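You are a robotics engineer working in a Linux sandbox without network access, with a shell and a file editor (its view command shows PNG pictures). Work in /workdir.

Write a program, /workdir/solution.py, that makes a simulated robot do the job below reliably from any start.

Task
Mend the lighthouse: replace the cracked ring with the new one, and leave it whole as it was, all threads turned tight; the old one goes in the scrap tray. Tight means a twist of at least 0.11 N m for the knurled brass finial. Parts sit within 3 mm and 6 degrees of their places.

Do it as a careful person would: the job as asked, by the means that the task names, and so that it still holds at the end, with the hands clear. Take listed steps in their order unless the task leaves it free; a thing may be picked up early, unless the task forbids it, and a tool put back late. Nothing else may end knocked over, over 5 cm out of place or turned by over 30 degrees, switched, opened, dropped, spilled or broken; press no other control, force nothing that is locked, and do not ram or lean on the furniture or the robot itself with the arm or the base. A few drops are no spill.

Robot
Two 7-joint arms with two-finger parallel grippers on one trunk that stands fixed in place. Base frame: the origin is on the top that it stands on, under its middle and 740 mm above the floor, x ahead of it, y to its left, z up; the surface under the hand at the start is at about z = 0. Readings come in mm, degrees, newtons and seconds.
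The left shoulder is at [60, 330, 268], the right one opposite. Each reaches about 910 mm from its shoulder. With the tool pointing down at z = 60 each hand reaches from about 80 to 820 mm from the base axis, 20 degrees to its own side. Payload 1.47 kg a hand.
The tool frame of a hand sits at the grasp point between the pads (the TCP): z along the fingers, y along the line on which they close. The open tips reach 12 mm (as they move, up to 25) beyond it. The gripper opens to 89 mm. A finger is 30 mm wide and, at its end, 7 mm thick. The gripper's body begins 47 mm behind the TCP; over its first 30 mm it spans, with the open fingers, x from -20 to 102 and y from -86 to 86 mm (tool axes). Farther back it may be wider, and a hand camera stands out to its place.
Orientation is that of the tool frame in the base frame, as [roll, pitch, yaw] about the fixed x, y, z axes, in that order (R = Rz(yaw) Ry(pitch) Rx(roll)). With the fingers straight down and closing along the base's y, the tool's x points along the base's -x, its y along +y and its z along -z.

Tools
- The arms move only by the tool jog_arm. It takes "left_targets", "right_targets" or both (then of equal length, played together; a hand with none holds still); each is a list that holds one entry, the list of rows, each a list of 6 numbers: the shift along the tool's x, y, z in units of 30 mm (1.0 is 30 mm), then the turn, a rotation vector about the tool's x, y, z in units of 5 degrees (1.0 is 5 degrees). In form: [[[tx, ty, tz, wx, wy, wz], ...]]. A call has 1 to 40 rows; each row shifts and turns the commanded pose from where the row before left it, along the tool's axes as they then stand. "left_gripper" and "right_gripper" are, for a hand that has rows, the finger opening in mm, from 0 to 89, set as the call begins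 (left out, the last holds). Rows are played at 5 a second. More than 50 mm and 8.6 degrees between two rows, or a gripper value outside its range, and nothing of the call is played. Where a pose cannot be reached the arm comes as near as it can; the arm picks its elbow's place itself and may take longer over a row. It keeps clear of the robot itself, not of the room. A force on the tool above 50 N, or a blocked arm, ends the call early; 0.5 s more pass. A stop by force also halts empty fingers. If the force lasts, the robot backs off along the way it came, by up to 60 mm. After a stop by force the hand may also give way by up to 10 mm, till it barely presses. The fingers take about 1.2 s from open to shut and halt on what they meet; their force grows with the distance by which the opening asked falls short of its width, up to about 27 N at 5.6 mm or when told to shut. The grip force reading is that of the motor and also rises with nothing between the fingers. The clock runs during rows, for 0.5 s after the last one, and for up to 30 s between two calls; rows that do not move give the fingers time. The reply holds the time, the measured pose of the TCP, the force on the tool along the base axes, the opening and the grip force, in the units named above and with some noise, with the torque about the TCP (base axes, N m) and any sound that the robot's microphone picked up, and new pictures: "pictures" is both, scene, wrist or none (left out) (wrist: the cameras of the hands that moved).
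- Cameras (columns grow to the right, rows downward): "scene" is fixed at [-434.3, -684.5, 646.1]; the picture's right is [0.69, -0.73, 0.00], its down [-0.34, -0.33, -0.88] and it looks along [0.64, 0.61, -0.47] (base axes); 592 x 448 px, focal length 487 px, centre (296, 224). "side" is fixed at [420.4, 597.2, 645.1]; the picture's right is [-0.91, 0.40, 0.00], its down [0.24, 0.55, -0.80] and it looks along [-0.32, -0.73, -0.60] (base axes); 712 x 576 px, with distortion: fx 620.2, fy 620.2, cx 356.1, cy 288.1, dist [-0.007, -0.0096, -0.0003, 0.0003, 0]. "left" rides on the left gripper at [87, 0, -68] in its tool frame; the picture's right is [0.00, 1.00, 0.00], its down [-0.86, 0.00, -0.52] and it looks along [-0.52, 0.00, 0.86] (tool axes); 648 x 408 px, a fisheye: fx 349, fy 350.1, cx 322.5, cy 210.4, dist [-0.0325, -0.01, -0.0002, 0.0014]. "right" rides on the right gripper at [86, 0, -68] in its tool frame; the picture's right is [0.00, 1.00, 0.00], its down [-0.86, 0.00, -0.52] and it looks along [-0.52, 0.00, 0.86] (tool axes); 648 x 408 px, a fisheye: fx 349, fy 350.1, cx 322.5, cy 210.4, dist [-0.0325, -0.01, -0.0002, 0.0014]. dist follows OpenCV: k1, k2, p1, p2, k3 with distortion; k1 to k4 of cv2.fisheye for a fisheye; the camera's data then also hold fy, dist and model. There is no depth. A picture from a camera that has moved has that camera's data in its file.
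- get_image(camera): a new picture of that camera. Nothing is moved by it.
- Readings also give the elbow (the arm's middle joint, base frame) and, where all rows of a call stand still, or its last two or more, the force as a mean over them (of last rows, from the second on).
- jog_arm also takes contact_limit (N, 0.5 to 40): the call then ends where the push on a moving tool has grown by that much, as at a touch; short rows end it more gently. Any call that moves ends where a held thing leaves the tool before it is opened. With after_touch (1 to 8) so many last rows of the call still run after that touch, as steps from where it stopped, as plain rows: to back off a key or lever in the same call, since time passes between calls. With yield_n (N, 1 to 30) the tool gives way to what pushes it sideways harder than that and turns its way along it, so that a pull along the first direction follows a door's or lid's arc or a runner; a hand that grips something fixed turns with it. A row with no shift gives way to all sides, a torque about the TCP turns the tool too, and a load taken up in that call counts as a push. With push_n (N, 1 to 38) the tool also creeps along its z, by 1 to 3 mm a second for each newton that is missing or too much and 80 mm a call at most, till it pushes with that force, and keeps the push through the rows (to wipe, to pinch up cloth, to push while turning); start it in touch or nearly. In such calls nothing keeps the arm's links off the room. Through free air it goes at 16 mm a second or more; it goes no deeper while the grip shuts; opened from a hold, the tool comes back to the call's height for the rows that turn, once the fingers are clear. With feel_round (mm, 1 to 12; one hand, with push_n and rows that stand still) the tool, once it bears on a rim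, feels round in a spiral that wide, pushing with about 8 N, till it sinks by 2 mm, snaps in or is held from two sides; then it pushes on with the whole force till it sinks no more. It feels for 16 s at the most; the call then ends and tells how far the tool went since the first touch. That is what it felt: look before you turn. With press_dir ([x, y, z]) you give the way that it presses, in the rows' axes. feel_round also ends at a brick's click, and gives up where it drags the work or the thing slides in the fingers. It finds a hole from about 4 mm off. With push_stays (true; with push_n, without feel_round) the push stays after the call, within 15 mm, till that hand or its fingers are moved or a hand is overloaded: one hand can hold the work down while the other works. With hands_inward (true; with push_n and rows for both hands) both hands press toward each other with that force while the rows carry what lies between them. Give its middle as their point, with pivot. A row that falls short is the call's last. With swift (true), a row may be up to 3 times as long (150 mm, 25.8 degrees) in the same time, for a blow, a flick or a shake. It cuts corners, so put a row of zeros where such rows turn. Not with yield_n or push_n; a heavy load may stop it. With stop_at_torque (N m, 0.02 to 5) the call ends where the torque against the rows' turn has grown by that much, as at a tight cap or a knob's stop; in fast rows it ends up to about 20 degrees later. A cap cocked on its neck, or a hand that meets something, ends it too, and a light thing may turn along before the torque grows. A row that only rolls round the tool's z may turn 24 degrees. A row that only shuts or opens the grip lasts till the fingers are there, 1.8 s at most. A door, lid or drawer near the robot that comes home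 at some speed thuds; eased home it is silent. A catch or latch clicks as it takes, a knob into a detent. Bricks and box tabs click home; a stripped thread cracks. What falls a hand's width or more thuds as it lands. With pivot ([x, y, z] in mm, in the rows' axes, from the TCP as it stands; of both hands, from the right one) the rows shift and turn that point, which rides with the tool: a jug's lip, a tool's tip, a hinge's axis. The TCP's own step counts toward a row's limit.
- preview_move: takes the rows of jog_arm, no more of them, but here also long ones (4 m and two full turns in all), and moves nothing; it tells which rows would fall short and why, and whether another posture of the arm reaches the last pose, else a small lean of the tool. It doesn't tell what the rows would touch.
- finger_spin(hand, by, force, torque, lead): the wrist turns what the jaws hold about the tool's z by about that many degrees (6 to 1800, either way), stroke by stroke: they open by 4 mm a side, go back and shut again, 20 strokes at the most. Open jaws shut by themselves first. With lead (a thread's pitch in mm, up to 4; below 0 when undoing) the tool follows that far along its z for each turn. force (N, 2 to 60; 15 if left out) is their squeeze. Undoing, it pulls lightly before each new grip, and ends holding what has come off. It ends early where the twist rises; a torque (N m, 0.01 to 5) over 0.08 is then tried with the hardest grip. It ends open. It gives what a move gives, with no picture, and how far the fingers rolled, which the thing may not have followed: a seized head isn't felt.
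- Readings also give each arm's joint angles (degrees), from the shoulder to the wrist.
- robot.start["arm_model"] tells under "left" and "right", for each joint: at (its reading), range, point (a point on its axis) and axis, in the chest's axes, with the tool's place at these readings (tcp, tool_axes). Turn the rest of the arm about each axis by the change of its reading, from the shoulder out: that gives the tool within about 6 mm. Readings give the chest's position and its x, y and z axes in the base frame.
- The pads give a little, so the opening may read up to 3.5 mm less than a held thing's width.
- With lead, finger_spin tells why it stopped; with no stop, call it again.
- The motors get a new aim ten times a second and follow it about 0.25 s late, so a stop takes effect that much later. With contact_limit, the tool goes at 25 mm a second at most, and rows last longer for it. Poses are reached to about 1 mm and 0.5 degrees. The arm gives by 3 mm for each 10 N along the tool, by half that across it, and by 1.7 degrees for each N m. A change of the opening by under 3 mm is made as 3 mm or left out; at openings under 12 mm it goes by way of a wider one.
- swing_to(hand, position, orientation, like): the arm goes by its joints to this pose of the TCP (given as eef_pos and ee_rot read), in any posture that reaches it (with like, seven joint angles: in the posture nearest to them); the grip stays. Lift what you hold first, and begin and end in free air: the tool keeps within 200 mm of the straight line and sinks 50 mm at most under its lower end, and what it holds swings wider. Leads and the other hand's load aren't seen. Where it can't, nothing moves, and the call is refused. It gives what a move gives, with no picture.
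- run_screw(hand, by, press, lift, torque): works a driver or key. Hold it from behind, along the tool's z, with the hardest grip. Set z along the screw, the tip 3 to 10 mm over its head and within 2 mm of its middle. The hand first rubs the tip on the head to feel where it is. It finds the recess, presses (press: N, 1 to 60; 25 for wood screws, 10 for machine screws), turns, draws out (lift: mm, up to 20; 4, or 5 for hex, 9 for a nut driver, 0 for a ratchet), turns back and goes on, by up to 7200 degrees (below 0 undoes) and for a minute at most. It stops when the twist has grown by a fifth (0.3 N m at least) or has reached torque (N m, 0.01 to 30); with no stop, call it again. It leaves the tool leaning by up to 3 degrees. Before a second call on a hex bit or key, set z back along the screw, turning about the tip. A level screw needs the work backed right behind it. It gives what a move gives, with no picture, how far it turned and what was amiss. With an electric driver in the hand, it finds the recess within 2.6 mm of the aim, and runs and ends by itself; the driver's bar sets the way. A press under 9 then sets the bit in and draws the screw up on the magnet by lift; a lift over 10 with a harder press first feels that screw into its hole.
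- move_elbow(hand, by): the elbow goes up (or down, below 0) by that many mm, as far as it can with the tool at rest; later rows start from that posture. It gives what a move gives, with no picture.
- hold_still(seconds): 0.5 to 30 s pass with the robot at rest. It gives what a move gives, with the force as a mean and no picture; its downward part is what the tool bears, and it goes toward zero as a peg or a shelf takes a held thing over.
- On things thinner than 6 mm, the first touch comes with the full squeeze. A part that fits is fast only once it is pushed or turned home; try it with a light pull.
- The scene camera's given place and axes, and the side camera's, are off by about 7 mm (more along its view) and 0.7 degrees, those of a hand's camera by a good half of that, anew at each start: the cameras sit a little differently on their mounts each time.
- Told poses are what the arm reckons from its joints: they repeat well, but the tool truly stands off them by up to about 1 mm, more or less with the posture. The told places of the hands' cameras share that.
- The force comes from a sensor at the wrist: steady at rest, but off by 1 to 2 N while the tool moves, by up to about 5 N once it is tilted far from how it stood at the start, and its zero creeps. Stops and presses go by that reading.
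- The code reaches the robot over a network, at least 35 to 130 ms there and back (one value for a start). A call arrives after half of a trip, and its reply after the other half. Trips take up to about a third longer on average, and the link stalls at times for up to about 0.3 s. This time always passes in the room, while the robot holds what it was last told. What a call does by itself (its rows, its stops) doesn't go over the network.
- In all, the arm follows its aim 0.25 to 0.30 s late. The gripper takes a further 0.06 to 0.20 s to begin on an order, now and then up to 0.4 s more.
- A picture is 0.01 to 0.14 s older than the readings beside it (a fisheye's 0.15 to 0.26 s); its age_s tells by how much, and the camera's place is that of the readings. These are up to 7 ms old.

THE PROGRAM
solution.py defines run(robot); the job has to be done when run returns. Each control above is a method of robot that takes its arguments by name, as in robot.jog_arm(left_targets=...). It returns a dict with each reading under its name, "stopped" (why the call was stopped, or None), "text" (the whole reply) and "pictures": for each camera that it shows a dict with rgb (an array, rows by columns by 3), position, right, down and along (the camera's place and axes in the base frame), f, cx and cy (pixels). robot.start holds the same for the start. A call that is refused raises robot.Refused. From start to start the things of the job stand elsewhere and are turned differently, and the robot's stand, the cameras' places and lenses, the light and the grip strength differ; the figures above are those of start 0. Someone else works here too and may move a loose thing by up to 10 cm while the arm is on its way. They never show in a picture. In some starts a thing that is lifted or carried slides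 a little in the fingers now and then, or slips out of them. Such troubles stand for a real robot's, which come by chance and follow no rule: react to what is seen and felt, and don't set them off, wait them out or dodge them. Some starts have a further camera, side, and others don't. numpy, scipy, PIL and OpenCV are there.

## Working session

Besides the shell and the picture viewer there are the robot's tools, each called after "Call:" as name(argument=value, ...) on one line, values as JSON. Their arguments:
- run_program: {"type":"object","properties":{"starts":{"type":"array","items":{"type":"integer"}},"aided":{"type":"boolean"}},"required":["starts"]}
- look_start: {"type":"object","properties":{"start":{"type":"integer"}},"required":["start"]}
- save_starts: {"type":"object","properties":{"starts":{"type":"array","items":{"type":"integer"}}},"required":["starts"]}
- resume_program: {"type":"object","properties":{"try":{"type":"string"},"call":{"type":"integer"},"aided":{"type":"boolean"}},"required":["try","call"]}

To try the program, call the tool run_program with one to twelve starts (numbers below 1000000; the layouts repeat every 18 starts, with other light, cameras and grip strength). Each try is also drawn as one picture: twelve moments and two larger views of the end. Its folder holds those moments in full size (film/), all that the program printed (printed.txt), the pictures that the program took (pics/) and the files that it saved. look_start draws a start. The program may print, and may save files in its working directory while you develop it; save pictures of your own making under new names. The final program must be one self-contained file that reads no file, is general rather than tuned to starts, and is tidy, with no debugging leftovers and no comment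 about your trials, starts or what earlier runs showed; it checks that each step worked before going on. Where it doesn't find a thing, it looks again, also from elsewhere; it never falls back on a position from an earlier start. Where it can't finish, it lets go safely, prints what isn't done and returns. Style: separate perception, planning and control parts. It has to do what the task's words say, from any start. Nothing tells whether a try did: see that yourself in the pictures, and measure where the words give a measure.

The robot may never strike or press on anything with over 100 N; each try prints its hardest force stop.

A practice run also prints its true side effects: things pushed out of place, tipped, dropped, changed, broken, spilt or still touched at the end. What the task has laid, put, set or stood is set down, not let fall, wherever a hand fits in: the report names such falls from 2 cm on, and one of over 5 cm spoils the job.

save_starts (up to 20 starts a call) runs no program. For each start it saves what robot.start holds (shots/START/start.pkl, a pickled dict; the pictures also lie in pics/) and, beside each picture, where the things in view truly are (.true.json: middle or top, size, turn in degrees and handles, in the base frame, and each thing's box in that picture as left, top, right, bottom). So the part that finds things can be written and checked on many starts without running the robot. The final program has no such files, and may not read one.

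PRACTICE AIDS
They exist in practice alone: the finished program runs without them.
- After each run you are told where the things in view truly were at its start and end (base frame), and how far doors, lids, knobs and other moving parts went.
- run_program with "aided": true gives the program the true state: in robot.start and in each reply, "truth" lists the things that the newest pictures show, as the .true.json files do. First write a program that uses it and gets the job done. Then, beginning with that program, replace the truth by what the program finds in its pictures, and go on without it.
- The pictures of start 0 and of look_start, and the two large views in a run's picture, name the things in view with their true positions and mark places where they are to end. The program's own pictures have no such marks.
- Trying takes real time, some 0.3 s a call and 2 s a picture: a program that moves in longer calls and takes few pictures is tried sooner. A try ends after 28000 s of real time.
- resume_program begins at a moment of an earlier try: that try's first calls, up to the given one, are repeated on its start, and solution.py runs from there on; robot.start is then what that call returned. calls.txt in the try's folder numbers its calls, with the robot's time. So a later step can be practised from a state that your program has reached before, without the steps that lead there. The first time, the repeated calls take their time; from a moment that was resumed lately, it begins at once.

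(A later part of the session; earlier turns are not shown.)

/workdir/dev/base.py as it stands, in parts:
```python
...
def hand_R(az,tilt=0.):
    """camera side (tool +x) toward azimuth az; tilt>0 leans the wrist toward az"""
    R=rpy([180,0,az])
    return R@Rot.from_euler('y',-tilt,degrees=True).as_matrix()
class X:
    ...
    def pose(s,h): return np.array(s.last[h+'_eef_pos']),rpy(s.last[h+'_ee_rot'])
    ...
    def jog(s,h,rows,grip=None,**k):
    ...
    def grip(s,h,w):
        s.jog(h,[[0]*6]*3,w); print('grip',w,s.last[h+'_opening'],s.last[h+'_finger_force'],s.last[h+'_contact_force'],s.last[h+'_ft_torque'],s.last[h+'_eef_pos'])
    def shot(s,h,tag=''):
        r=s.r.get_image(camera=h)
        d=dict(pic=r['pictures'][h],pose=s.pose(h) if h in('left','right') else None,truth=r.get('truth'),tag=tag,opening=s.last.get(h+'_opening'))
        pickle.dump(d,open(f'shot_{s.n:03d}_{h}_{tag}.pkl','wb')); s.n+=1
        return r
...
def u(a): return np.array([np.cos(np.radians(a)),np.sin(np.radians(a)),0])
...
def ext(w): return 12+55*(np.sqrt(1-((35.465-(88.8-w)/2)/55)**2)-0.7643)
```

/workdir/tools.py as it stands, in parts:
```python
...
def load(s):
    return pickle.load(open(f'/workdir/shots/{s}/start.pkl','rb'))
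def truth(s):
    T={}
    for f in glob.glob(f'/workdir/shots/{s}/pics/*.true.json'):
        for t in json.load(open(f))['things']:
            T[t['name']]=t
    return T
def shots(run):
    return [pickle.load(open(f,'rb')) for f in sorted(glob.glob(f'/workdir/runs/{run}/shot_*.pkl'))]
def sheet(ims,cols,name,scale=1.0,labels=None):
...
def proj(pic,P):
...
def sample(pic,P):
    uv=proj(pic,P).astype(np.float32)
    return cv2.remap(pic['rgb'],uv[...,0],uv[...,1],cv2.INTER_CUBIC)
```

Call:
resume_program(try="008_start3", call=404, aided=true)

```text
start 3: the program ran to its end; ended at 700 s after 87 calls; force stops 0; side effects: none; picture: runs/009_start3/film.png
truly, at the start (base frame, mm): new ring middle [198.0, 76.0, 15.0], turned -116.0 degrees; railed gallery middle [240.0, -50.0, 92.0], turned -90.0 degrees; lighthouse lantern middle [240.0, -50.0, 103.0], turned -90.0 degrees; lighthouse roof middle [240.0, -50.0, 127.0], turned -90.0 degrees; knurled brass finial middle [240.0, -50.0, 148.0], turned -90.0 degrees; cracked ring middle [240.0, -50.0, 67.0], turned -90.0 degrees; mayak scrap top [194.0, 274.0, 4.0], turned -105.0 degrees; leaflet middle [468.0, -180.0, 133.0], turned -99.0 degrees; lighthouse rock middle [240.0, -50.0, 73.0], turned -90.0 degrees; scrap tray middle [194.0, 274.0, 13.0], turned -105.0 degrees; glue bottle middle [645.0, 350.0, 60.0], turned -90.0 degrees
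truly, at the end (base frame, mm): new ring middle [240.0, -50.0, 67.0], turned -117.0 degrees; railed gallery middle [240.0, -50.0, 92.0], turned -91.0 degrees; lighthouse lantern middle [240.0, -50.0, 103.0], turned -91.0 degrees; lighthouse roof middle [240.0, -51.0, 127.0], turned -91.0 degrees; knurled brass finial middle [240.0, -50.0, 148.0], turned 79.0 degrees; cracked ring middle [194.0, 275.0, 19.0], turned -90.0 degrees; mayak scrap top [194.0, 275.0, 4.0], turned -105.0 degrees; lighthouse rock middle [240.0, -50.0, 73.0], turned -91.0 degrees; leaflet middle [468.0, -180.0, 133.0], turned -99.0 degrees; scrap tray middle [194.0, 275.0, 13.0], turned -105.0 degrees; paint pot middle [635.0, 450.0, 26.0], turned -60.0 degrees
-91.0, 106.0]
grip 36 35.9 0.0 [0.2, -0.6, 0.2] [0.07, 0.03, 0.0] [240.0, -50.1, 163.1]
move right [240.  -50.2 160.5] err [-0.3 -0.2  0.1] 0.5 F [0.2, -0.4, 0.4] T [0.05, 0.02, -0.01] op 35.9 0.0 J7 -35.8 
move right [240.  -50.2 160.5] err [-0.1 -0.3  0.1] 0.2 F [-0.1, -0.7, 0.3] T [0.08, -0.02, 0.0] op 35.9 0.1 J7 -121.0 
zero [240.0, -50.6, 160.6] -180.0 [-0.1, -0.8, 0.3] -0.01 35.9 0.0 650.9  YAW [-91.0, 106.0]
zero [240.0, -50.6, 160.6] -180.0 [0.0, -0.7, 0.3] 0.0 35.9 0.1 653.6  YAW [-91.0, 106.0]
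grip 0 22.9 21.8 [0.1, -1.1, 0.5] [0.03, 0.01, 0.0] [240.0, -50.7, 160.6]
grip 0 22.9 21.4 [0.0, -1.2, 0.5] [0.05, 0.01, 0.01] [240.0, -50.7, 160.6]
turn [240.0, -50.7, 160.5] 170.0 [0.1, -0.9, 0.5] 0.07 22.9 22.3 657.8  YAW [-91.0, 96.0]
turn [240.0, -50.7, 160.5] 160.0 [0.3, -1.3, 0.9] 0.1 22.9 22.0 659.3  YAW [-91.0, 86.0]
turn [240.0, -50.8, 160.5] 150.4 [0.0, -0.8, 0.9] 0.21 22.9 21.9 660.8  YAW [-91.0, 77.0]
turn [239.9, -50.7, 160.4] 140.3 [-0.1, -0.5, 0.7] 0.16 22.9 21.7 662.2  YAW [-91.0, 76.0]
turn [239.8, -50.7, 160.4] 129.9 [1.1, 0.9, 0.5] 0.08 22.9 22.2 663.9  YAW [-91.0, 76.0]
turn [239.7, -50.6, 160.4] 120.2 [0.0, -1.2, 0.5] 0.11 22.5 22.1 665.4  YAW [-91.0, 75.0]
hold [239.7, -50.6, 160.4] 120.1 [0.7, -0.9, 0.2] 0.08 22.5 22.0 668.0  YAW [-91.0, 75.0]
fast [240.2, -50.1, 160.7] 60.1 [1.0, 0.5, 0.8] 0.09 22.9 21.4 669.2  YAW [-91.0, 72.0]
undo [239.7, -50.1, 160.8] 100.3 [-0.3, -0.6, 0.8] 0.0 22.9 22.0 670.3  YAW [-91.0, 106.0]
grip 36 35.7 0.2 [-0.1, -0.7, 0.3] [0.08, -0.03, -0.01] [239.7, -50.1, 160.8]
move right [240.  -50.2 163. ] err [ 0.5 -0.4  0.3] 0.3 F [-0.2, -0.8, 0.2] T [0.1, -0.04, 0.0] op 35.7 0.0 J7 -64.5 
   | fingers rolled: 20.0
   | strokes: 2
   | stopped: the twist at the wrist rose to the torque asked for
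   t 686.8 the twist at the wrist rose to the torque asked for [('right', [239.6, -50.9, 162.5], [180.0, -0.3, 87.7], [0.1, -0.3, 0.5], [0.03, 0.01, -0.01], 34.9, 0.1)]
spin [239.6, -50.9, 162.5] 87.7 [0.1, -0.3, 0.5] -0.01 34.9 0.1 686.8 the twist at the wrist rose to the torque asked for YAW [-91.0, 81.0]
   | fingers rolled: 1.0
   | strokes: 2
   | stopped: the twist at the wrist rose to the torque asked for
   t 700.2 the twist at the wrist rose to the torque asked for [('right', [239.6, -50.8, 162.3], [-180.0, -0.3, 82.2], [-0.2, -0.5, 0.5], [0.05, -0.04, -0.01], 34.9, 0.0)]
spin [239.6, -50.8, 162.3] 82.2 [-0.2, -0.5, 0.5] -0.01 34.9 0.0 700.2 the twist at the wrist rose to the torque asked for YAW [-91.0, 79.0]
```

```bash
cd /workdir; grep -v '^$' $(ls -d runs/* | tail -1)/printed.txt | cut -c1-200 | grep -v '^move\|^grip' | head -24
```

```text
zero [239.8, -50.3, 166.0] 179.9 [0.0, -0.8, 0.5] -0.01 35.9 0.1 593.5  YAW [-91.0, 109.0]
zero [239.8, -50.3, 166.0] 179.9 [0.1, -0.6, 0.4] -0.01 35.9 0.0 596.1  YAW [-91.0, 109.0]
turn [239.8, -50.1, 166.1] 170.0 [-0.1, -0.2, 0.6] 0.07 22.9 22.1 600.6  YAW [-91.0, 99.0]
turn [239.9, -50.1, 166.0] 160.3 [0.2, 0.1, 0.4] 0.09 22.9 21.7 602.0  YAW [-91.0, 90.0]
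turn [239.9, -50.1, 166.0] 150.4 [-0.1, -0.4, 0.5] 0.12 22.9 21.7 603.5  YAW [-91.0, 80.0]
turn [240.0, -50.0, 166.0] 140.4 [-0.5, -0.9, 0.5] 0.18 22.9 21.6 605.0  YAW [-91.0, 80.0]
turn [239.9, -49.9, 165.9] 130.0 [-0.3, -1.0, 0.9] 0.11 22.9 21.4 606.5  YAW [-91.0, 79.0]
turn [239.7, -49.7, 165.9] 120.3 [-2.0, 2.3, 0.4] 0.12 22.9 21.7 607.9  YAW [-91.0, 78.0]
hold [239.8, -49.7, 165.9] 120.2 [-2.0, 2.0, 0.4] 0.04 22.9 21.6 610.6  YAW [-91.0, 78.0]
fast [239.8, -50.4, 165.6] 60.3 [-0.2, -0.7, 0.4] 0.15 22.9 21.6 611.9  YAW [-91.0, 73.0]
undo [240.1, -50.4, 165.7] 100.0 [0.0, -0.4, 0.3] -0.04 22.9 21.7 612.9  YAW [-91.0, 107.0]
zero [240.4, -50.0, 163.3] -179.8 [-0.1, -0.4, 0.4] 0.0 35.9 0.0 621.4  YAW [-91.0, 107.0]
zero [240.4, -50.0, 163.3] -179.8 [-0.2, -0.4, 0.5] 0.0 35.9 0.1 624.0  YAW [-91.0, 107.0]
turn [240.4, -50.1, 163.2] 170.3 [-0.4, -0.7, 0.8] 0.07 22.9 21.7 628.6  YAW [-91.0, 97.0]
turn [240.4, -50.1, 163.2] 160.5 [-0.1, -1.2, 0.7] 0.13 22.9 21.7 630.0  YAW [-91.0, 87.0]
turn [240.4, -50.1, 163.1] 150.6 [-0.2, -0.4, 0.4] 0.15 22.9 22.3 631.5  YAW [-91.0, 78.0]
turn [240.3, -50.1, 162.8] 140.6 [0.1, -0.8, 0.7] 0.17 22.9 22.3 633.0  YAW [-91.0, 77.0]
turn [240.1, -50.0, 162.7] 130.3 [0.7, -0.7, 0.4] 0.04 22.9 21.2 635.2  YAW [-91.0, 77.0]
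turn [239.6, -49.8, 162.8] 120.5 [-0.8, 0.0, 0.3] 0.1 22.9 21.9 636.7  YAW [-91.0, 77.0]
hold [239.6, -49.8, 162.8] 120.5 [-0.5, 0.9, 0.5] 0.12 22.9 22.3 639.4  YAW [-91.0, 77.0]
fast [240.2, -50.3, 163.0] 60.2 [0.1, -2.4, 0.3] 0.1 22.9 21.6 640.6  YAW [-91.0, 71.0]
undo [240.0, -50.1, 163.3] 100.1 [-0.4, -0.4, 0.5] -0.05 22.9 22.1 641.7  YAW [-91.0, 106.0]
zero [240.0, -50.6, 160.6] -180.0 [-0.1, -0.8, 0.3] -0.01 35.9 0.0 650.9  YAW [-91.0, 106.0]
zero [240.0, -50.6, 160.6] -180.0 [0.0, -0.7, 0.3] 0.0 35.9 0.1 653.6  YAW [-91.0, 106.0]
```

```bash
cd /workdir
python3 -c "
from tools import *
S=shots('002_start3')+shots('006_start3')
out=[]
def unwrap(pic,C,z0):
    a,z=np.meshgrid(np.radians(np.arange(-180,180,0.3)),np.arange(34,-4,-0.3))
    r=27-3*z/30
    P=np.stack([C[0]+r*np.cos(a),C[1]+r*np.sin(a),z0+z],-1)
    im=sample(pic,P).copy()
    n=np.stack([np.cos(a),np.sin(a),0*a+.1],-1)
    im[((pic['position']-P)*n).sum(-1)<0]=0
    return im
for s in S:
    if s['tag'] in('h','i','j','g','f') and s['pose'] is not None:
        out.append(unwrap(s['pic'],[198,76],0))
for s in S:
    if s['tag'] in('c','d','g','h','i'):
        out.append(unwrap(s['pic'],[240,-50],52))
sheet(out,1,'a',0.8)
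"
```

```text
(no output)
```

View /workdir/v/a.png

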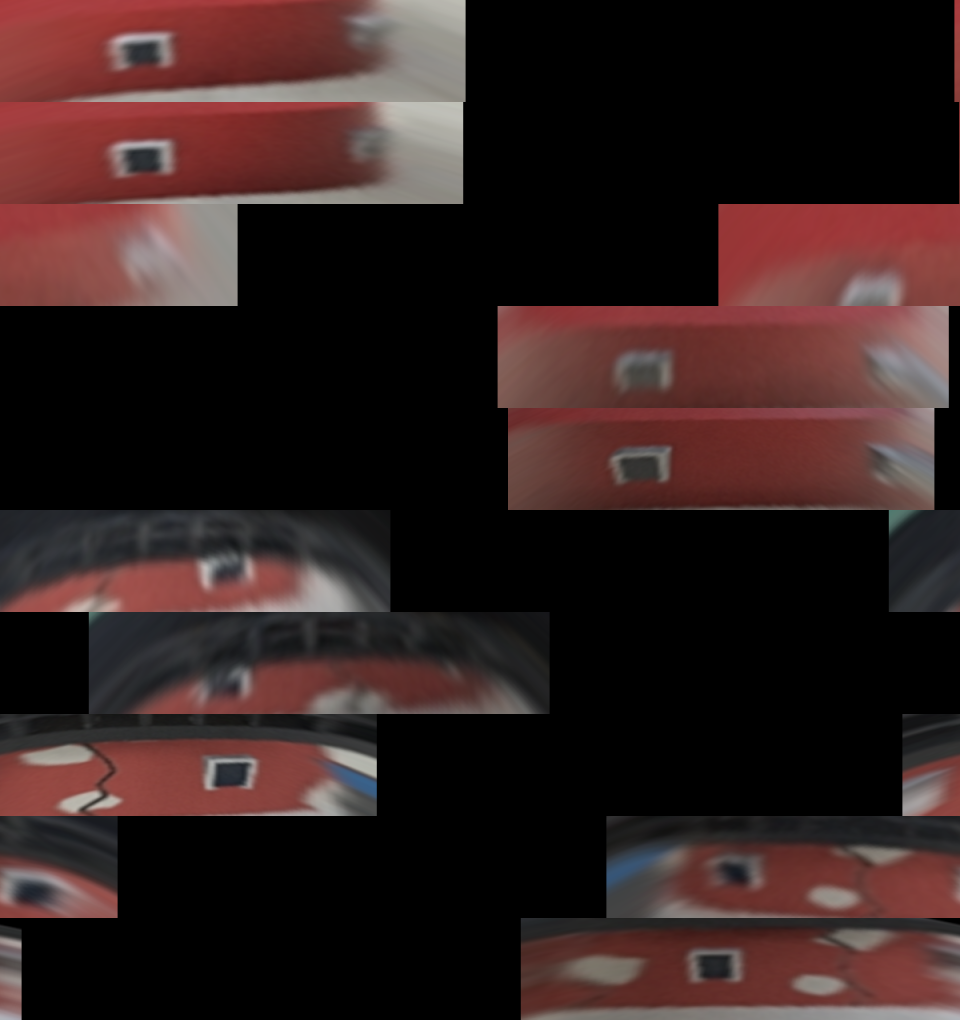

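```bash
cd /workdir; python3 -c "
from tools import *
from scipy.optimize import least_squares
S=shots('002_start3')
out=[]
x,y=np.meshgrid(np.arange(-200,200,1.),np.arange(200,-200,-1.))
def grid(im):
    for v in range(-200,200,50):
        cv2.line(im,(v+200,0),(v+200,400),(255,0,255) if v==0 else (0,200,200),1);cv2.line(im,(0,v+200),(400,v+200),(255,0,255) if v==0 else (0,200,200),1)
    return im
pics=[load(3)['pictures']['side'],load(4)['pictures']['side'],load(7)['pictures']['scene'],load(5)['pictures']['side']]
for z in (80,100):
  for p in pics:
    out.append(grid(sample(p,np.stack([x,y,0*x+z],-1)).copy()))
x,z=np.meshgrid(np.arange(-200,200,1.),np.arange(400,0,-1.))
for p in pics: out.append(grid(sample(p,np.stack([x,0*x,z],-1)).copy()))
sheet(out,4,'a',1)
"
```

```text
(no output)
```

View /workdir/v/a.png

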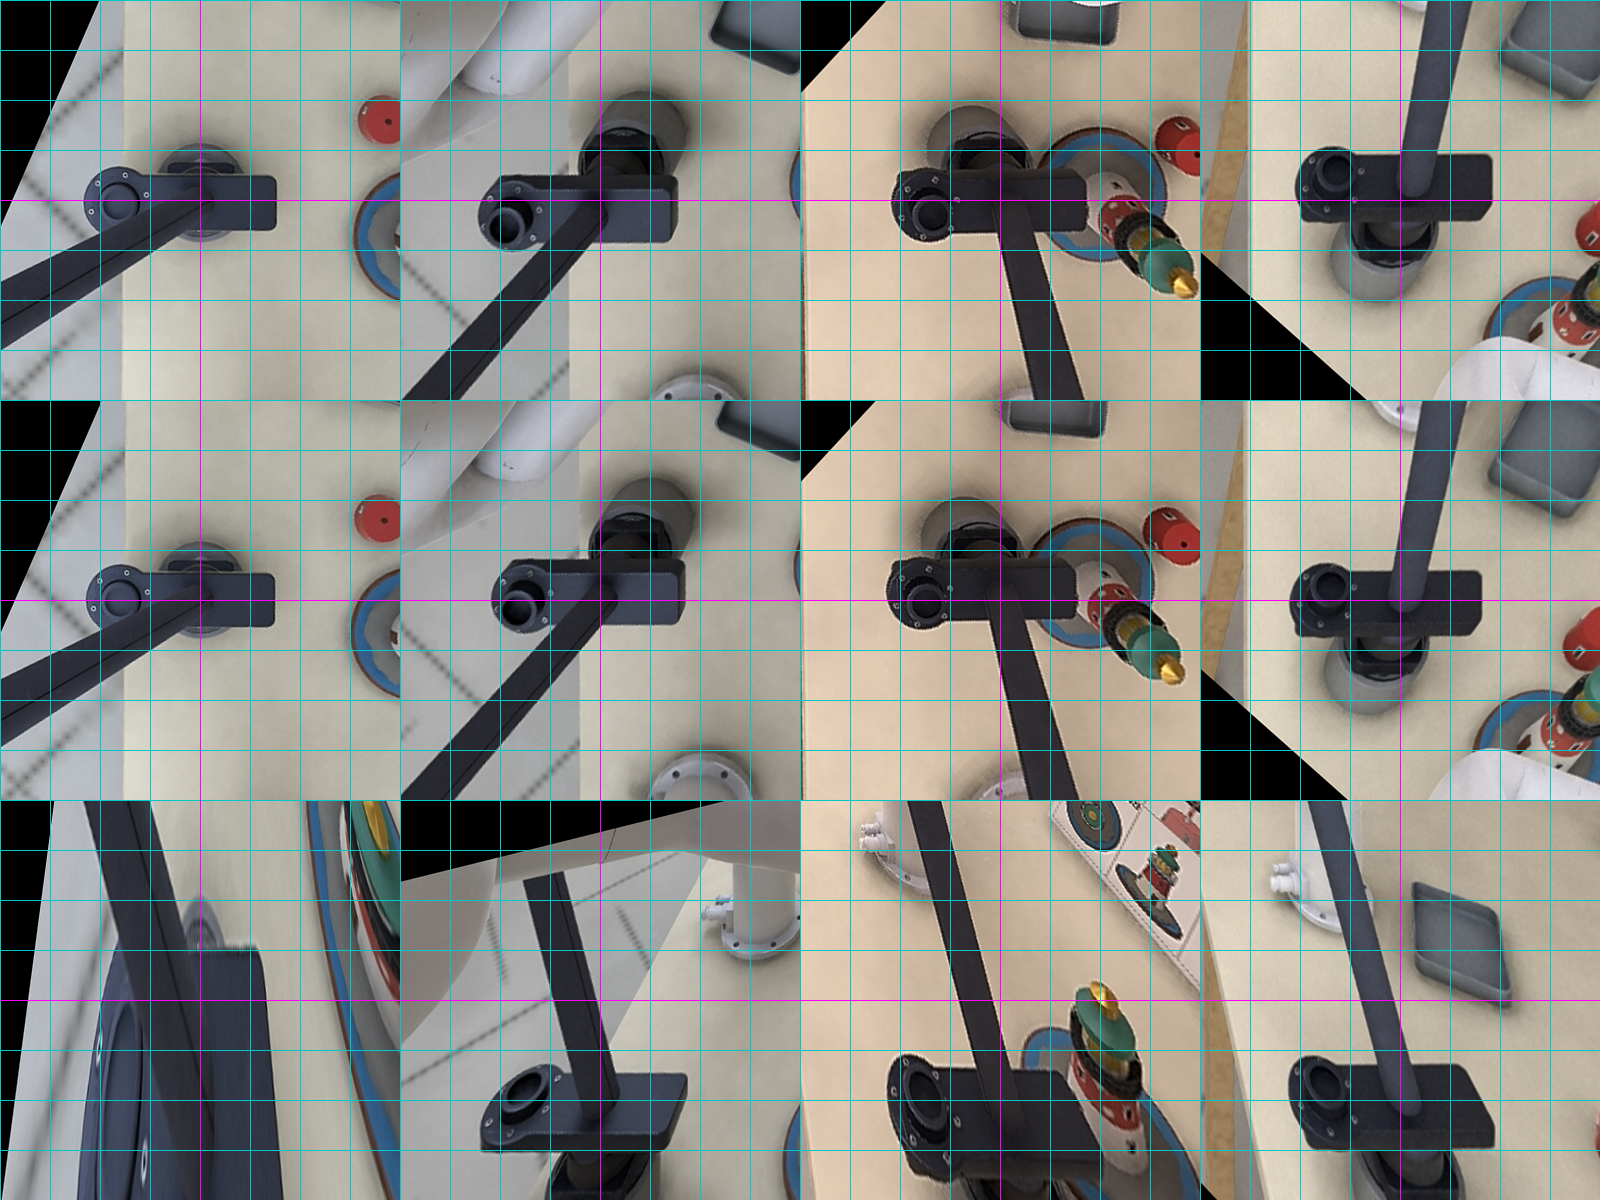

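```bash
cd /workdir
cat > dev/e9.py <<'E'
SH={'left':np.array([60,330.]),'right':np.array([60,-330.])}
def wrap(a): return (a+180)%360-180
def azof(R): return np.degrees(np.arctan2(R[0,1],-R[1,1]))
def armaz(h,p): return np.degrees(np.arctan2(p[1]-SH[h][1],p[0]-SH[h][0]))
def tiltof(R):
    return np.degrees(np.arctan2(-R[:,2]@u(azof(R)),-R[2,2]))
def go(x,h,p,az,tilt=0.,grip=None):
    p0,R0=x.pose(h); p=np.array(p,float)
    j7=x.last[h+'_joint angles'][6]*(1 if h=='left' else -1)
    rel0=j7+wrap(azof(R0)-armaz(h,p0)-j7); a0=armaz(h,p0)+rel0
    a1=armaz(h,p)+wrap(az-armaz(h,p)); t0=tiltof(R0)
    n=int(max(1,np.ceil(np.linalg.norm(p-p0)/35),np.ceil(np.hypot(a1-a0,tilt-t0)/8)))
    rows=[];pc,Rc=p0,R0
    for i in range(1,n+1):
        s=i/n; pn=p0+(p-p0)*s; Rn=hand_R(a0+(a1-a0)*s,t0+(tilt-t0)*s)
        rows.append((Rc.T@(pn-pc)/30).tolist()+(Rot.from_matrix(Rc.T@Rn).as_rotvec(degrees=True)/5).tolist()); pc,Rc=pn,Rn
    for i in range(0,len(rows),40): x.jog(h,rows[i:i+40],grip)
    q,Q=x.pose(h)
    print(h,np.round(p),round(az),tilt,'err',np.round(q-p,1),round(np.degrees(Rot.from_matrix(Q.T@Rc).magnitude()),1),'J',x.last[h+'_joint angles'],'E',x.last[h+'_elbow'],x.last['stopped'],[l for l in x.last['text'].split('\n') if not l.startswith(('left','right','chest','t:'))])
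def run(robot):
    x=X(robot); Z=np.array([0,0,1.])
    T={t['name']:t for t in robot.start['truth']}
    L=np.array(T['cracked ring']['centre'])*[1,1,0]; N=np.array(T['new ring']['centre'])*[1,1,0]; TR=np.array(T['mayak scrap']['top'])*[1,1,0]
    order=['left','right'] if x.pose('left')[0][1]+x.pose('right')[0][1]>0 else ['right','left']
    for h in order: go(x,h,[400,SH[h][1]*1.1,400],0)
    for c in robot.start['pictures']: x.shot(c,'survey')
    h=max(SH,key=lambda h:np.linalg.norm(L[:2]-SH[h]))
    if np.linalg.norm(L[:2]-SH['right'])>330: h='right'
    a=armaz(h,L)
    go(x,h,L+330*Z,a); x.shot(h,'cal')
    for d,z in ((-90,300),(-90,205),(0,205),(90,205)):
        go(x,h,L+z*Z,a+d); x.shot(h,'cal')
    go(x,h,L+260*Z,0)
    if np.linalg.norm(N[:2]-SH[h])<700:
        go(x,h,N+[30,0,220],0); x.shot(h,'ring')
    if np.linalg.norm(TR[:2]-SH[h])<700:
        go(x,h,TR+[40,0,250],0); x.shot(h,'tray')
    x.grip(h,0); x.grip(h,0)
E
cat dev/base.py dev/e9.py > solution.py
```

```text
(no output)
```

Call:
run_program(starts=[0,1,2,3,4,5], aided=true)

```text
start 0: the program ran to its end; ended at 29 s after 23 calls; force stops 0; side effects: none; picture: runs/010_start0/film.png
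truly, at the start (base frame, mm): new ring middle [93.0, -13.0, 15.0], turned -164.0 degrees; railed gallery middle [140.0, -150.0, 92.0], turned -90.0 degrees; lighthouse lantern middle [140.0, -150.0, 103.0], turned -90.0 degrees; lighthouse roof middle [140.0, -150.0, 127.0], turned -90.0 degrees; knurled brass finial middle [140.0, -150.0, 148.0], turned -90.0 degrees; cracked ring middle [140.0, -150.0, 67.0], turned -90.0 degrees; mayak scrap top [106.0, 160.0, 4.0], turned -55.0 degrees; leaflet middle [464.0, -373.0, 133.0], turned -101.0 degrees; lighthouse rock middle [140.0, -150.0, 73.0], turned -90.0 degrees
truly, at the end (base frame, mm): new ring middle [93.0, -13.0, 15.0], turned -164.0 degrees; railed gallery middle [140.0, -150.0, 92.0], turned -90.0 degrees; lighthouse lantern middle [140.0, -150.0, 103.0], turned -90.0 degrees; lighthouse roof middle [140.0, -150.0, 127.0], turned -90.0 degrees; knurled brass finial middle [140.0, -150.0, 148.0], turned -90.0 degrees; cracked ring middle [140.0, -150.0, 67.0], turned -90.0 degrees; mayak scrap top [106.0, 160.0, 4.0], turned -55.0 degrees; scrap tray middle [106.0, 160.0, 13.0], turned -55.0 degrees; leaflet middle [464.0, -373.0, 133.0], turned -101.0 degrees; lighthouse rock middle [140.0, -150.0, 73.0], turned -90.0 degrees
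right [ 400. -363.  400.] 0 0.0 err [ 0.3 -0.3  0.2] 0.2 J [-8.9, -24.7, 2.4, 112.5, 1.1, 91.9, -6.7] E [-13.9, -316.0, 555.8] None []
left [400. 363. 400.] 0 0.0 err [0.7 1.1 0.5] 0.2 J [5.1, -24.6, -7.9, 112.1, -3.1, 92.3, -2.2] E [-14.0, 343.9, 555.9] None []
left [ 140. -150.  330.] -81 0.0 err [-2.2 -0.5 -1.8] 0.4 J [39.9, 2.4, 42.0, 98.2, -1.7, 80.4, 1.5] E [76.9, 270.1, 559.1] None []
left [ 140. -150.  300.] -171 0.0 err [-1.1  0.1 18.8] 59.8 J [39.2, 2.2, 42.5, 100.0, -1.8, 78.7, -28.7] E [76.0, 271.0, 559.0] None []
left [ 140. -150.  205.] -171 0.0 err [-1.100e+00  1.000e-01  1.138e+02] 59.9 J [39.2, 2.3, 42.5, 100.0, -1.8, 78.7, -28.6] E [76.9, 271.2, 559.1] None []
left [ 140. -150.  205.] -81 0.0 err [-0.5 -0.4  0.3] 0.3 J [40.4, 5.9, 41.4, 115.5, -4.3, 60.0, 3.5] E [90.1, 259.0, 555.0] None []
left [ 140. -150.  205.] 9 0.0 err [0.2 0.  0.2] 76.1 J [41.1, 5.7, 40.6, 115.7, -4.2, 59.9, 17.0] E [89.0, 259.0, 556.1] None []
left [ 140. -150.  260.] 0 0.0 err [  0.1  -0.1 -54.8] 66.7 J [41.1, 5.7, 40.6, 115.6, -4.2, 59.9, 17.0] E [89.0, 259.0, 556.1] None []
left [123. -13. 220.] 0 0.0 err [-0.6 -0.3  0.4] 0.3 J [38.3, -29.5, 36.8, 140.4, 18.8, 64.9, 63.5] E [-43.9, 371.9, 544.1] None []
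left [146. 160. 250.] 0 0.0 err [-0.4 -0.1  0.2] 0.3 J [42.6, -64.1, 13.3, 157.0, 12.2, 86.5, 47.8] E [-125.9, 484.0, 442.0] None []
grip 0 0.0 21.9 [0.0, -0.4, 0.2] [0.07, -0.01, -0.01] [145.7, 159.8, 250.1]
grip 0 0.0 21.6 [0.0, -0.3, 0.2] [0.04, -0.02, -0.01] [145.7, 159.8, 250.1]

start 1: the program ran to its end; ended at 34 s after 23 calls; force stops 0; side effects: none; picture: runs/010_start1/film.png
truly, at the start (base frame, mm): new ring middle [136.0, -13.0, 15.0], turned -21.0 degrees; railed gallery middle [190.0, -100.0, 92.0], turned -90.0 degrees; lighthouse lantern middle [190.0, -100.0, 103.0], turned -90.0 degrees; lighthouse roof middle [190.0, -100.0, 127.0], turned -90.0 degrees; knurled brass finial middle [190.0, -100.0, 148.0], turned -90.0 degrees; cracked ring middle [190.0, -100.0, 67.0], turned -90.0 degrees; mayak scrap top [98.0, 125.0, 4.0], turned 166.0 degrees; leaflet middle [508.0, -251.0, 133.0], turned -99.0 degrees; glue bottle middle [595.0, 300.0, 60.0], turned -90.0 degrees
truly, at the end (base frame, mm): new ring middle [136.0, -13.0, 15.0], turned -21.0 degrees; railed gallery middle [190.0, -100.0, 92.0], turned -90.0 degrees; lighthouse lantern middle [190.0, -100.0, 103.0], turned -90.0 degrees; lighthouse roof middle [190.0, -100.0, 127.0], turned -90.0 degrees; knurled brass finial middle [190.0, -100.0, 148.0], turned -90.0 degrees; cracked ring middle [190.0, -100.0, 67.0], turned -90.0 degrees; mayak scrap top [98.0, 125.0, 4.0], turned 166.0 degrees; scrap tray middle [98.0, 125.0, 13.0], turned 166.0 degrees; lighthouse rock middle [190.0, -100.0, 73.0], turned -90.0 degrees; leaflet middle [508.0, -251.0, 133.0], turned -99.0 degrees
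right [ 400. -363.  400.] 0 0.0 err [ 0.2 -0.3 -1. ] 0.3 J [-20.6, -25.3, 10.8, 112.6, 4.6, 92.0, -10.8] E [-10.0, -292.9, 555.0] None []
left [400. 363. 400.] 0 0.0 err [-0.7 -0.   0.4] 0.2 J [-5.3, -24.8, -0.3, 112.5, -0.1, 92.1, -5.5] E [-14.8, 323.0, 556.0] None []
left [ 190. -100.  330.] -73 0.0 err [-0.7 -0.2  0.8] 0.2 J [25.0, -8.2, 44.8, 106.2, 5.9, 79.9, -4.9] E [39.9, 298.9, 562.7] None []
left [ 190. -100.  300.] -163 0.0 err [ 1.1 -0.1 -1.1] 0.3 J [32.7, -7.5, 37.8, 111.6, 5.0, 74.2, -94.3] E [45.1, 301.0, 564.0] None []
left [ 190. -100.  205.] -163 0.0 err [-0.2  0.2  0.1] 0.2 J [33.4, -3.3, 39.2, 123.7, 2.4, 58.8, -91.7] E [62.2, 289.1, 563.0] None []
left [ 190. -100.  205.] -73 0.0 err [ 0.  -0.2  0.5] 0.3 J [30.9, -3.0, 41.8, 123.3, 2.2, 59.2, -1.6] E [62.0, 288.1, 563.0] None []
left [ 190. -100.  205.] 17 0.0 err [0.3 0.1 0. ] 0.2 J [28.0, -3.6, 44.4, 123.8, 2.9, 58.7, 87.5] E [60.0, 289.0, 563.2] None []
left [ 190. -100.  260.] 0 0.0 err [-0.2  0.3  0.2] 0.3 J [28.9, -7.0, 42.4, 117.3, 5.0, 67.9, 69.5] E [45.1, 298.0, 564.0] None []
left [166. -13. 220.] 0 0.0 err [ 0.3  0.2 -0.4] 0.3 J [30.8, -27.1, 37.7, 138.8, 17.9, 64.1, 57.2] E [-39.1, 352.0, 547.9] None []
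left [138. 125. 250.] 0 0.0 err [-0.5 -0.2  0.2] 0.4 J [38.9, -59.4, 21.2, 153.9, 18.3, 83.6, 47.9] E [-129.0, 458.0, 460.0] None []
grip 0 0.0 20.9 [0.0, 0.1, 0.3] [-0.02, 0.0, 0.0] [137.8, 124.4, 250.4]
grip 0 0.0 20.5 [-0.1, 0.0, 0.3] [-0.01, -0.01, 0.0] [137.8, 124.4, 250.4]

start 2: the program ran to its end; ended at 38 s after 23 calls; force stops 0; side effects: none; picture: runs/010_start2/film.png
truly, at the start (base frame, mm): new ring middle [103.0, 112.0, 15.0], turned 68.0 degrees; railed gallery middle [219.0, 134.0, 92.0], turned 45.0 degrees; lighthouse lantern middle [219.0, 134.0, 103.0], turned 45.0 degrees; lighthouse roof middle [219.0, 134.0, 127.0], turned 45.0 degrees; knurled brass finial middle [219.0, 134.0, 148.0], turned 45.0 degrees; cracked ring middle [219.0, 134.0, 67.0], turned 45.0 degrees; mayak scrap top [107.0, -166.0, 4.0], turned 65.0 degrees; leaflet middle [378.0, 495.0, 133.0], turned 50.0 degrees; lighthouse rock middle [219.0, 134.0, 73.0], turned 45.0 degrees
truly, at the end (base frame, mm): new ring middle [103.0, 112.0, 15.0], turned 68.0 degrees; railed gallery middle [219.0, 134.0, 92.0], turned 45.0 degrees; lighthouse lantern middle [219.0, 134.0, 103.0], turned 45.0 degrees; lighthouse roof middle [219.0, 134.0, 127.0], turned 45.0 degrees; knurled brass finial middle [219.0, 134.0, 148.0], turned 45.0 degrees; cracked ring middle [219.0, 134.0, 67.0], turned 45.0 degrees; mayak scrap top [107.0, -166.0, 4.0], turned 65.0 degrees; scrap tray middle [107.0, -166.0, 13.0], turned 65.0 degrees; leaflet middle [378.0, 495.0, 133.0], turned 50.0 degrees; lighthouse rock middle [219.0, 134.0, 73.0], turned 45.0 degrees
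left [400. 363. 400.] 0 0.0 err [-0.3  0.3  0.9] 0.2 J [-17.7, -25.0, 8.8, 112.2, 3.6, 92.3, -9.6] E [-10.9, 299.0, 556.1] None []
right [ 400. -363.  400.] 0 0.0 err [ 0.7 -0.1 -0.1] 0.2 J [-1.0, -24.5, -3.4, 112.3, -1.2, 92.0, -4.3] E [-14.2, -332.0, 556.0] None []
right [219. 134. 330.] 71 0.0 err [-0.5  0.6 -2.2] 0.5 J [30.4, 3.5, 42.1, 97.3, -2.3, 80.5, 1.9] E [91.1, -270.9, 558.0] None []
right [219. 134. 300.] -19 0.0 err [-0.3 -0.7  0.2] 0.4 J [32.7, 2.3, 39.2, 103.0, -1.5, 74.9, 90.9] E [86.2, -274.1, 559.0] None []
right [219. 134. 205.] -19 0.0 err [0.7 0.  0.3] 0.3 J [33.5, 6.7, 38.9, 114.5, -4.7, 60.4, 93.7] E [104.2, -260.9, 554.0] None []
right [219. 134. 205.] 71 0.0 err [-0.7  0.  -0.4] 0.3 J [28.3, 7.2, 44.6, 114.6, -5.9, 60.5, 4.2] E [108.0, -261.9, 554.0] None []
right [219. 134. 205.] 161 0.0 err [-0.2  0.  -0.3] 0.3 J [21.9, 8.1, 51.3, 114.7, -7.4, 60.3, -84.2] E [113.0, -265.0, 553.9] None []
right [219. 134. 260.] 0 0.0 err [ 0.4 -0.2  0.2] 0.1 J [31.3, 3.9, 40.9, 108.1, -2.7, 69.1, 73.2] E [93.0, -270.0, 557.8] None []
right [133. 112. 220.] 0 0.0 err [ 0.2  0.  -0.5] 0.2 J [35.0, -4.9, 44.5, 122.3, 3.8, 61.3, 77.8] E [49.0, -292.9, 563.1] None []
right [ 147. -166.  250.] 0 0.0 err [ 0.5  0.1 -0.6] 0.4 J [40.9, -65.2, 13.4, 157.4, 12.3, 87.3, 45.6] E [-132.9, -481.1, 437.0] None []
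grip 0 0.0 18.9 [-0.4, 0.1, 0.1] [-0.02, -0.05, 0.0] [147.6, -165.8, 249.4]
grip 0 0.0 19.1 [-0.2, -0.1, 0.0] [0.02, -0.03, 0.0] [147.6, -165.8, 249.4]

start 3: the program ran to its end; ended at 36 s after 23 calls; force stops 0; side effects: none; picture: runs/010_start3/film.png
truly, at the start (base frame, mm): new ring middle [198.0, 76.0, 15.0], turned -116.0 degrees; railed gallery middle [240.0, -50.0, 92.0], turned -90.0 degrees; lighthouse lantern middle [240.0, -50.0, 103.0], turned -90.0 degrees; lighthouse roof middle [240.0, -50.0, 127.0], turned -90.0 degrees; knurled brass finial middle [240.0, -50.0, 148.0], turned -90.0 degrees; cracked ring middle [240.0, -50.0, 67.0], turned -90.0 degrees; mayak scrap top [194.0, 274.0, 4.0], turned -105.0 degrees; leaflet middle [468.0, -180.0, 133.0], turned -99.0 degrees; lighthouse rock middle [240.0, -50.0, 73.0], turned -90.0 degrees; scrap tray middle [194.0, 274.0, 13.0], turned -105.0 degrees; glue bottle middle [645.0, 350.0, 60.0], turned -90.0 degrees
truly, at the end (base frame, mm): new ring middle [198.0, 76.0, 15.0], turned -116.0 degrees; railed gallery middle [240.0, -50.0, 92.0], turned -90.0 degrees; lighthouse lantern middle [240.0, -50.0, 103.0], turned -90.0 degrees; lighthouse roof middle [240.0, -50.0, 127.0], turned -90.0 degrees; knurled brass finial middle [240.0, -50.0, 148.0], turned -90.0 degrees; cracked ring middle [240.0, -50.0, 67.0], turned -90.0 degrees; mayak scrap top [194.0, 274.0, 4.0], turned -105.0 degrees; scrap tray middle [194.0, 274.0, 13.0], turned -105.0 degrees; lighthouse rock middle [240.0, -50.0, 73.0], turned -90.0 degrees; glue bottle middle [645.0, 350.0, 60.0], turned -90.0 degrees; paint pot middle [635.0, 450.0, 26.0], turned -60.0 degrees
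right [ 400. -363.  400.] 0 0.0 err [-0.3  0.   0. ] 0.3 J [13.8, -25.5, -14.0, 112.3, -5.8, 92.6, 1.0] E [-15.0, -361.9, 553.9] None []
left [400. 363. 400.] 0 0.0 err [ 0.1  0.4 -0.9] 0.2 J [6.8, -24.9, -9.1, 112.5, -3.7, 92.1, -1.7] E [-15.0, 347.0, 556.0] None []
right [240. -50. 330.] 57 0.0 err [-0.4  0.  -1.2] 0.3 J [39.5, -29.4, 13.7, 126.9, 6.4, 81.9, -6.8] E [-24.9, -384.0, 547.9] None []
right [240. -50. 300.] -33 0.0 err [ 0.2 -0.6  0.1] 0.2 J [19.5, -33.7, 29.0, 131.4, 16.0, 79.5, 73.9] E [-66.0, -348.1, 537.2] None []
right [240. -50. 205.] -33 0.0 err [0.4 0.5 0.1] 0.2 J [20.0, -30.6, 33.6, 144.5, 18.6, 63.1, 73.8] E [-54.9, -341.0, 543.1] None []
right [240. -50. 205.] 57 0.0 err [-0.6  0.  -0.3] 0.3 J [37.8, -27.1, 18.0, 145.5, 9.2, 60.6, -8.0] E [-20.0, -372.0, 551.9] None []
right [240. -50. 205.] 147 0.0 err [-0.7  0.  -0.5] 0.3 J [53.8, -25.6, 3.4, 145.5, 1.5, 60.1, -90.9] E [11.1, -391.8, 555.0] None []
right [240. -50. 260.] 0 0.0 err [ 0.  -0.2  0.1] 0.1 J [26.4, -31.6, 25.7, 137.7, 13.8, 71.8, 44.4] E [-51.9, -359.9, 541.9] None []
right [228.  76. 220.] 0 0.0 err [-1.   0.3 -0.2] 0.3 J [24.6, -6.7, 41.7, 123.8, 5.0, 61.5, 63.9] E [49.9, -296.0, 564.0] None []
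right [234. 274. 250.] 0 0.0 err [-0.1 -0.5  0.6] 0.2 J [49.2, 37.6, 39.4, 68.2, -22.9, 81.7, 85.9] E [172.0, -149.0, 475.8] None []
grip 0 0.0 17.9 [-0.1, 0.0, 0.1] [0.01, -0.02, 0.0] [234.0, 273.8, 250.7]
grip 0 0.0 17.9 [-0.2, 0.0, 0.3] [0.0, -0.04, 0.0] [234.0, 273.8, 250.7]

start 4: the program ran to its end; ended at 37 s after 23 calls; force stops 0; side effects: none; picture: runs/010_start4/film.png
truly, at the start (base frame, mm): new ring middle [293.0, 54.0, 15.0], turned -179.0 degrees; railed gallery middle [240.0, -50.0, 92.0], turned -90.0 degrees; lighthouse lantern middle [240.0, -50.0, 103.0], turned -90.0 degrees; lighthouse roof middle [240.0, -50.0, 127.0], turned -90.0 degrees; knurled brass finial middle [240.0, -50.0, 148.0], turned -90.0 degrees; cracked ring middle [240.0, -50.0, 67.0], turned -90.0 degrees; mayak scrap top [154.0, 159.0, 4.0], turned -113.0 degrees; leaflet middle [508.0, -346.0, 133.0], turned -77.0 degrees; lighthouse rock middle [240.0, -50.0, 73.0], turned -90.0 degrees; scrap tray middle [154.0, 159.0, 13.0], turned -113.0 degrees
truly, at the end (base frame, mm): new ring middle [293.0, 54.0, 15.0], turned -179.0 degrees; railed gallery middle [240.0, -50.0, 92.0], turned -90.0 degrees; lighthouse lantern middle [240.0, -50.0, 103.0], turned -90.0 degrees; lighthouse roof middle [240.0, -50.0, 127.0], turned -90.0 degrees; knurled brass finial middle [240.0, -50.0, 148.0], turned -90.0 degrees; cracked ring middle [240.0, -50.0, 67.0], turned -90.0 degrees; mayak scrap top [154.0, 159.0, 4.0], turned -113.0 degrees; scrap tray middle [154.0, 159.0, 13.0], turned -113.0 degrees; lighthouse rock middle [240.0, -50.0, 73.0], turned -90.0 degrees; glue bottle middle [645.0, 350.0, 60.0], turned -90.0 degrees; paint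 pot middle [635.0, 450.0, 26.0], turned -60.0 degrees
right [ 400. -363.  400.] 0 0.0 err [-0.2 -0.9 -0.8] 0.2 J [13.6, -25.6, -13.9, 112.5, -5.9, 92.4, 1.0] E [-15.1, -361.0, 554.1] None []
left [400. 363. 400.] 0 0.0 err [ 0.2 -0.4 -0.3] 0.2 J [-3.9, -24.6, -1.2, 112.5, -0.4, 92.0, -4.9] E [-14.2, 326.0, 556.0] None []
right [240. -50. 330.] 57 0.0 err [ 1.   0.2 -1. ] 0.2 J [39.4, -29.3, 13.5, 126.9, 6.6, 81.8, -6.8] E [-23.8, -382.9, 548.1] None []
right [240. -50. 300.] -33 0.0 err [-1.4  0.6  0.3] 0.2 J [20.8, -33.3, 28.4, 131.2, 15.4, 79.4, 74.8] E [-62.9, -349.8, 538.1] None []
right [240. -50. 205.] -33 0.0 err [1.2 0.  0.2] 0.1 J [21.1, -30.2, 32.6, 144.5, 17.8, 62.9, 74.4] E [-52.0, -343.0, 544.2] None []
right [240. -50. 205.] 57 0.0 err [-0.8 -0.5 -0.1] 0.2 J [38.7, -26.9, 17.1, 145.4, 8.7, 60.6, -7.6] E [-18.0, -373.1, 551.8] None []
right [240. -50. 205.] 147 0.0 err [ 0.4  0.9 -0.4] 0.2 J [54.8, -25.5, 2.3, 145.4, 1.3, 59.8, -91.1] E [13.1, -393.1, 555.1] None []
right [240. -50. 260.] 0 0.0 err [0.3 1.  0.4] 0.4 J [26.9, -31.2, 25.4, 137.4, 13.4, 71.8, 45.2] E [-49.1, -359.9, 543.0] None []
right [323.  54. 220.] 0 0.0 err [-0.1  0.  -0.7] 0.3 J [22.3, -0.2, 33.3, 118.6, 0.1, 61.7, 55.2] E [89.1, -287.0, 560.9] None []
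right [194. 159. 250.] 0 0.0 err [-0.8 -0.1  0.1] 0.2 J [34.7, 8.4, 42.7, 105.7, -6.3, 68.3, 79.3] E [106.2, -254.9, 552.0] None []
grip 0 0.0 22.1 [0.1, -0.2, -0.2] [0.02, 0.02, 0.01] [193.1, 158.8, 250.2]
grip 0 0.0 22.2 [0.1, -0.3, -0.2] [0.04, 0.02, 0.01] [193.1, 158.8, 250.2]

start 5: the program ran to its end; ended at 33 s after 23 calls; force stops 0; side effects: none; picture: runs/010_start5/film.png
truly, at the start (base frame, mm): new ring middle [246.0, 26.0, 15.0], turned 131.0 degrees; railed gallery middle [190.0, -100.0, 92.0], turned -90.0 degrees; lighthouse lantern middle [190.0, -100.0, 103.0], turned -90.0 degrees; lighthouse roof middle [190.0, -100.0, 127.0], turned -90.0 degrees; knurled brass finial middle [190.0, -100.0, 148.0], turned -90.0 degrees; cracked ring middle [190.0, -100.0, 67.0], turned -90.0 degrees; mayak scrap top [206.0, 245.0, 4.0], turned -118.0 degrees; leaflet middle [467.0, -394.0, 133.0], turned -90.0 degrees; lighthouse rock middle [190.0, -100.0, 73.0], turned -90.0 degrees
truly, at the end (base frame, mm): new ring middle [246.0, 26.0, 15.0], turned 131.0 degrees; railed gallery middle [190.0, -100.0, 92.0], turned -90.0 degrees; lighthouse lantern middle [190.0, -100.0, 103.0], turned -90.0 degrees; lighthouse roof middle [190.0, -100.0, 127.0], turned -90.0 degrees; knurled brass finial middle [190.0, -100.0, 148.0], turned -90.0 degrees; cracked ring middle [190.0, -100.0, 67.0], turned -90.0 degrees; mayak scrap top [206.0, 245.0, 4.0], turned -118.0 degrees; scrap tray middle [206.0, 245.0, 13.0], turned -118.0 degrees; leaflet middle [467.0, -394.0, 133.0], turned -90.0 degrees; glue bottle middle [595.0, 300.0, 60.0], turned -90.0 degrees; lighthouse rock middle [190.0, -100.0, 73.0], turned -90.0 degrees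; paint pot middle [585.0, 400.0, 26.0], turned -60.0 degrees
right [ 400. -363.  400.] 0 0.0 err [0.1 0.1 1.5] 0.4 J [21.5, -26.5, -19.4, 111.9, -8.3, 93.1, 3.8] E [-14.0, -378.0, 551.9] None []
left [400. 363. 400.] 0 0.0 err [0.  0.3 0.9] 0.4 J [-4.0, -24.4, -1.2, 112.1, -0.4, 92.3, -4.9] E [-12.6, 326.2, 557.0] None []
left [ 190. -100.  330.] -73 0.0 err [-2.4  0.3 -2. ] 0.4 J [26.3, -8.3, 43.6, 106.9, 6.0, 79.5, -4.9] E [40.0, 299.9, 563.1] None []
left [ 190. -100.  300.] -163 0.0 err [0.  0.6 0.4] 0.4 J [33.9, -7.5, 37.1, 111.4, 4.2, 74.6, -93.5] E [45.1, 302.0, 564.0] None []
left [ 190. -100.  205.] -163 0.0 err [ 0.1 -0.7  0.2] 0.1 J [34.4, -3.1, 38.3, 123.6, 2.2, 58.8, -91.6] E [62.8, 288.9, 563.0] None []
left [ 190. -100.  205.] -73 0.0 err [ 0.3  0.8 -0.2] 0.3 J [31.8, -3.4, 40.6, 123.8, 2.9, 58.7, -2.2] E [61.0, 288.9, 563.1] None []
left [ 190. -100.  205.] 17 0.0 err [-0.7 -0.6  0.1] 0.3 J [29.0, -3.3, 43.6, 123.6, 2.7, 58.8, 87.8] E [61.0, 288.1, 563.1] None []
left [ 190. -100.  260.] 0 0.0 err [0.2 0.2 0.2] 0.2 J [29.7, -6.7, 41.5, 117.1, 5.0, 68.1, 69.1] E [46.8, 297.1, 563.9] None []
left [276.  26. 220.] 0 0.0 err [0.5 0.6 0.5] 0.2 J [22.8, -20.8, 29.0, 136.3, 11.1, 62.7, 45.1] E [-5.9, 330.1, 557.9] None []
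left [246. 245. 250.] 0 0.0 err [-1.   0.  -0.4] 0.4 J [19.1, -59.2, 3.7, 156.5, 3.4, 82.1, 20.6] E [-153.0, 399.9, 463.2] None []
grip 0 0.0 21.2 [-0.4, 0.2, 0.0] [-0.02, -0.06, 0.0] [245.3, 244.6, 249.3]
grip 0 0.0 20.9 [-0.4, 0.1, 0.1] [-0.02, -0.05, 0.0] [245.3, 244.6, 249.3]
```

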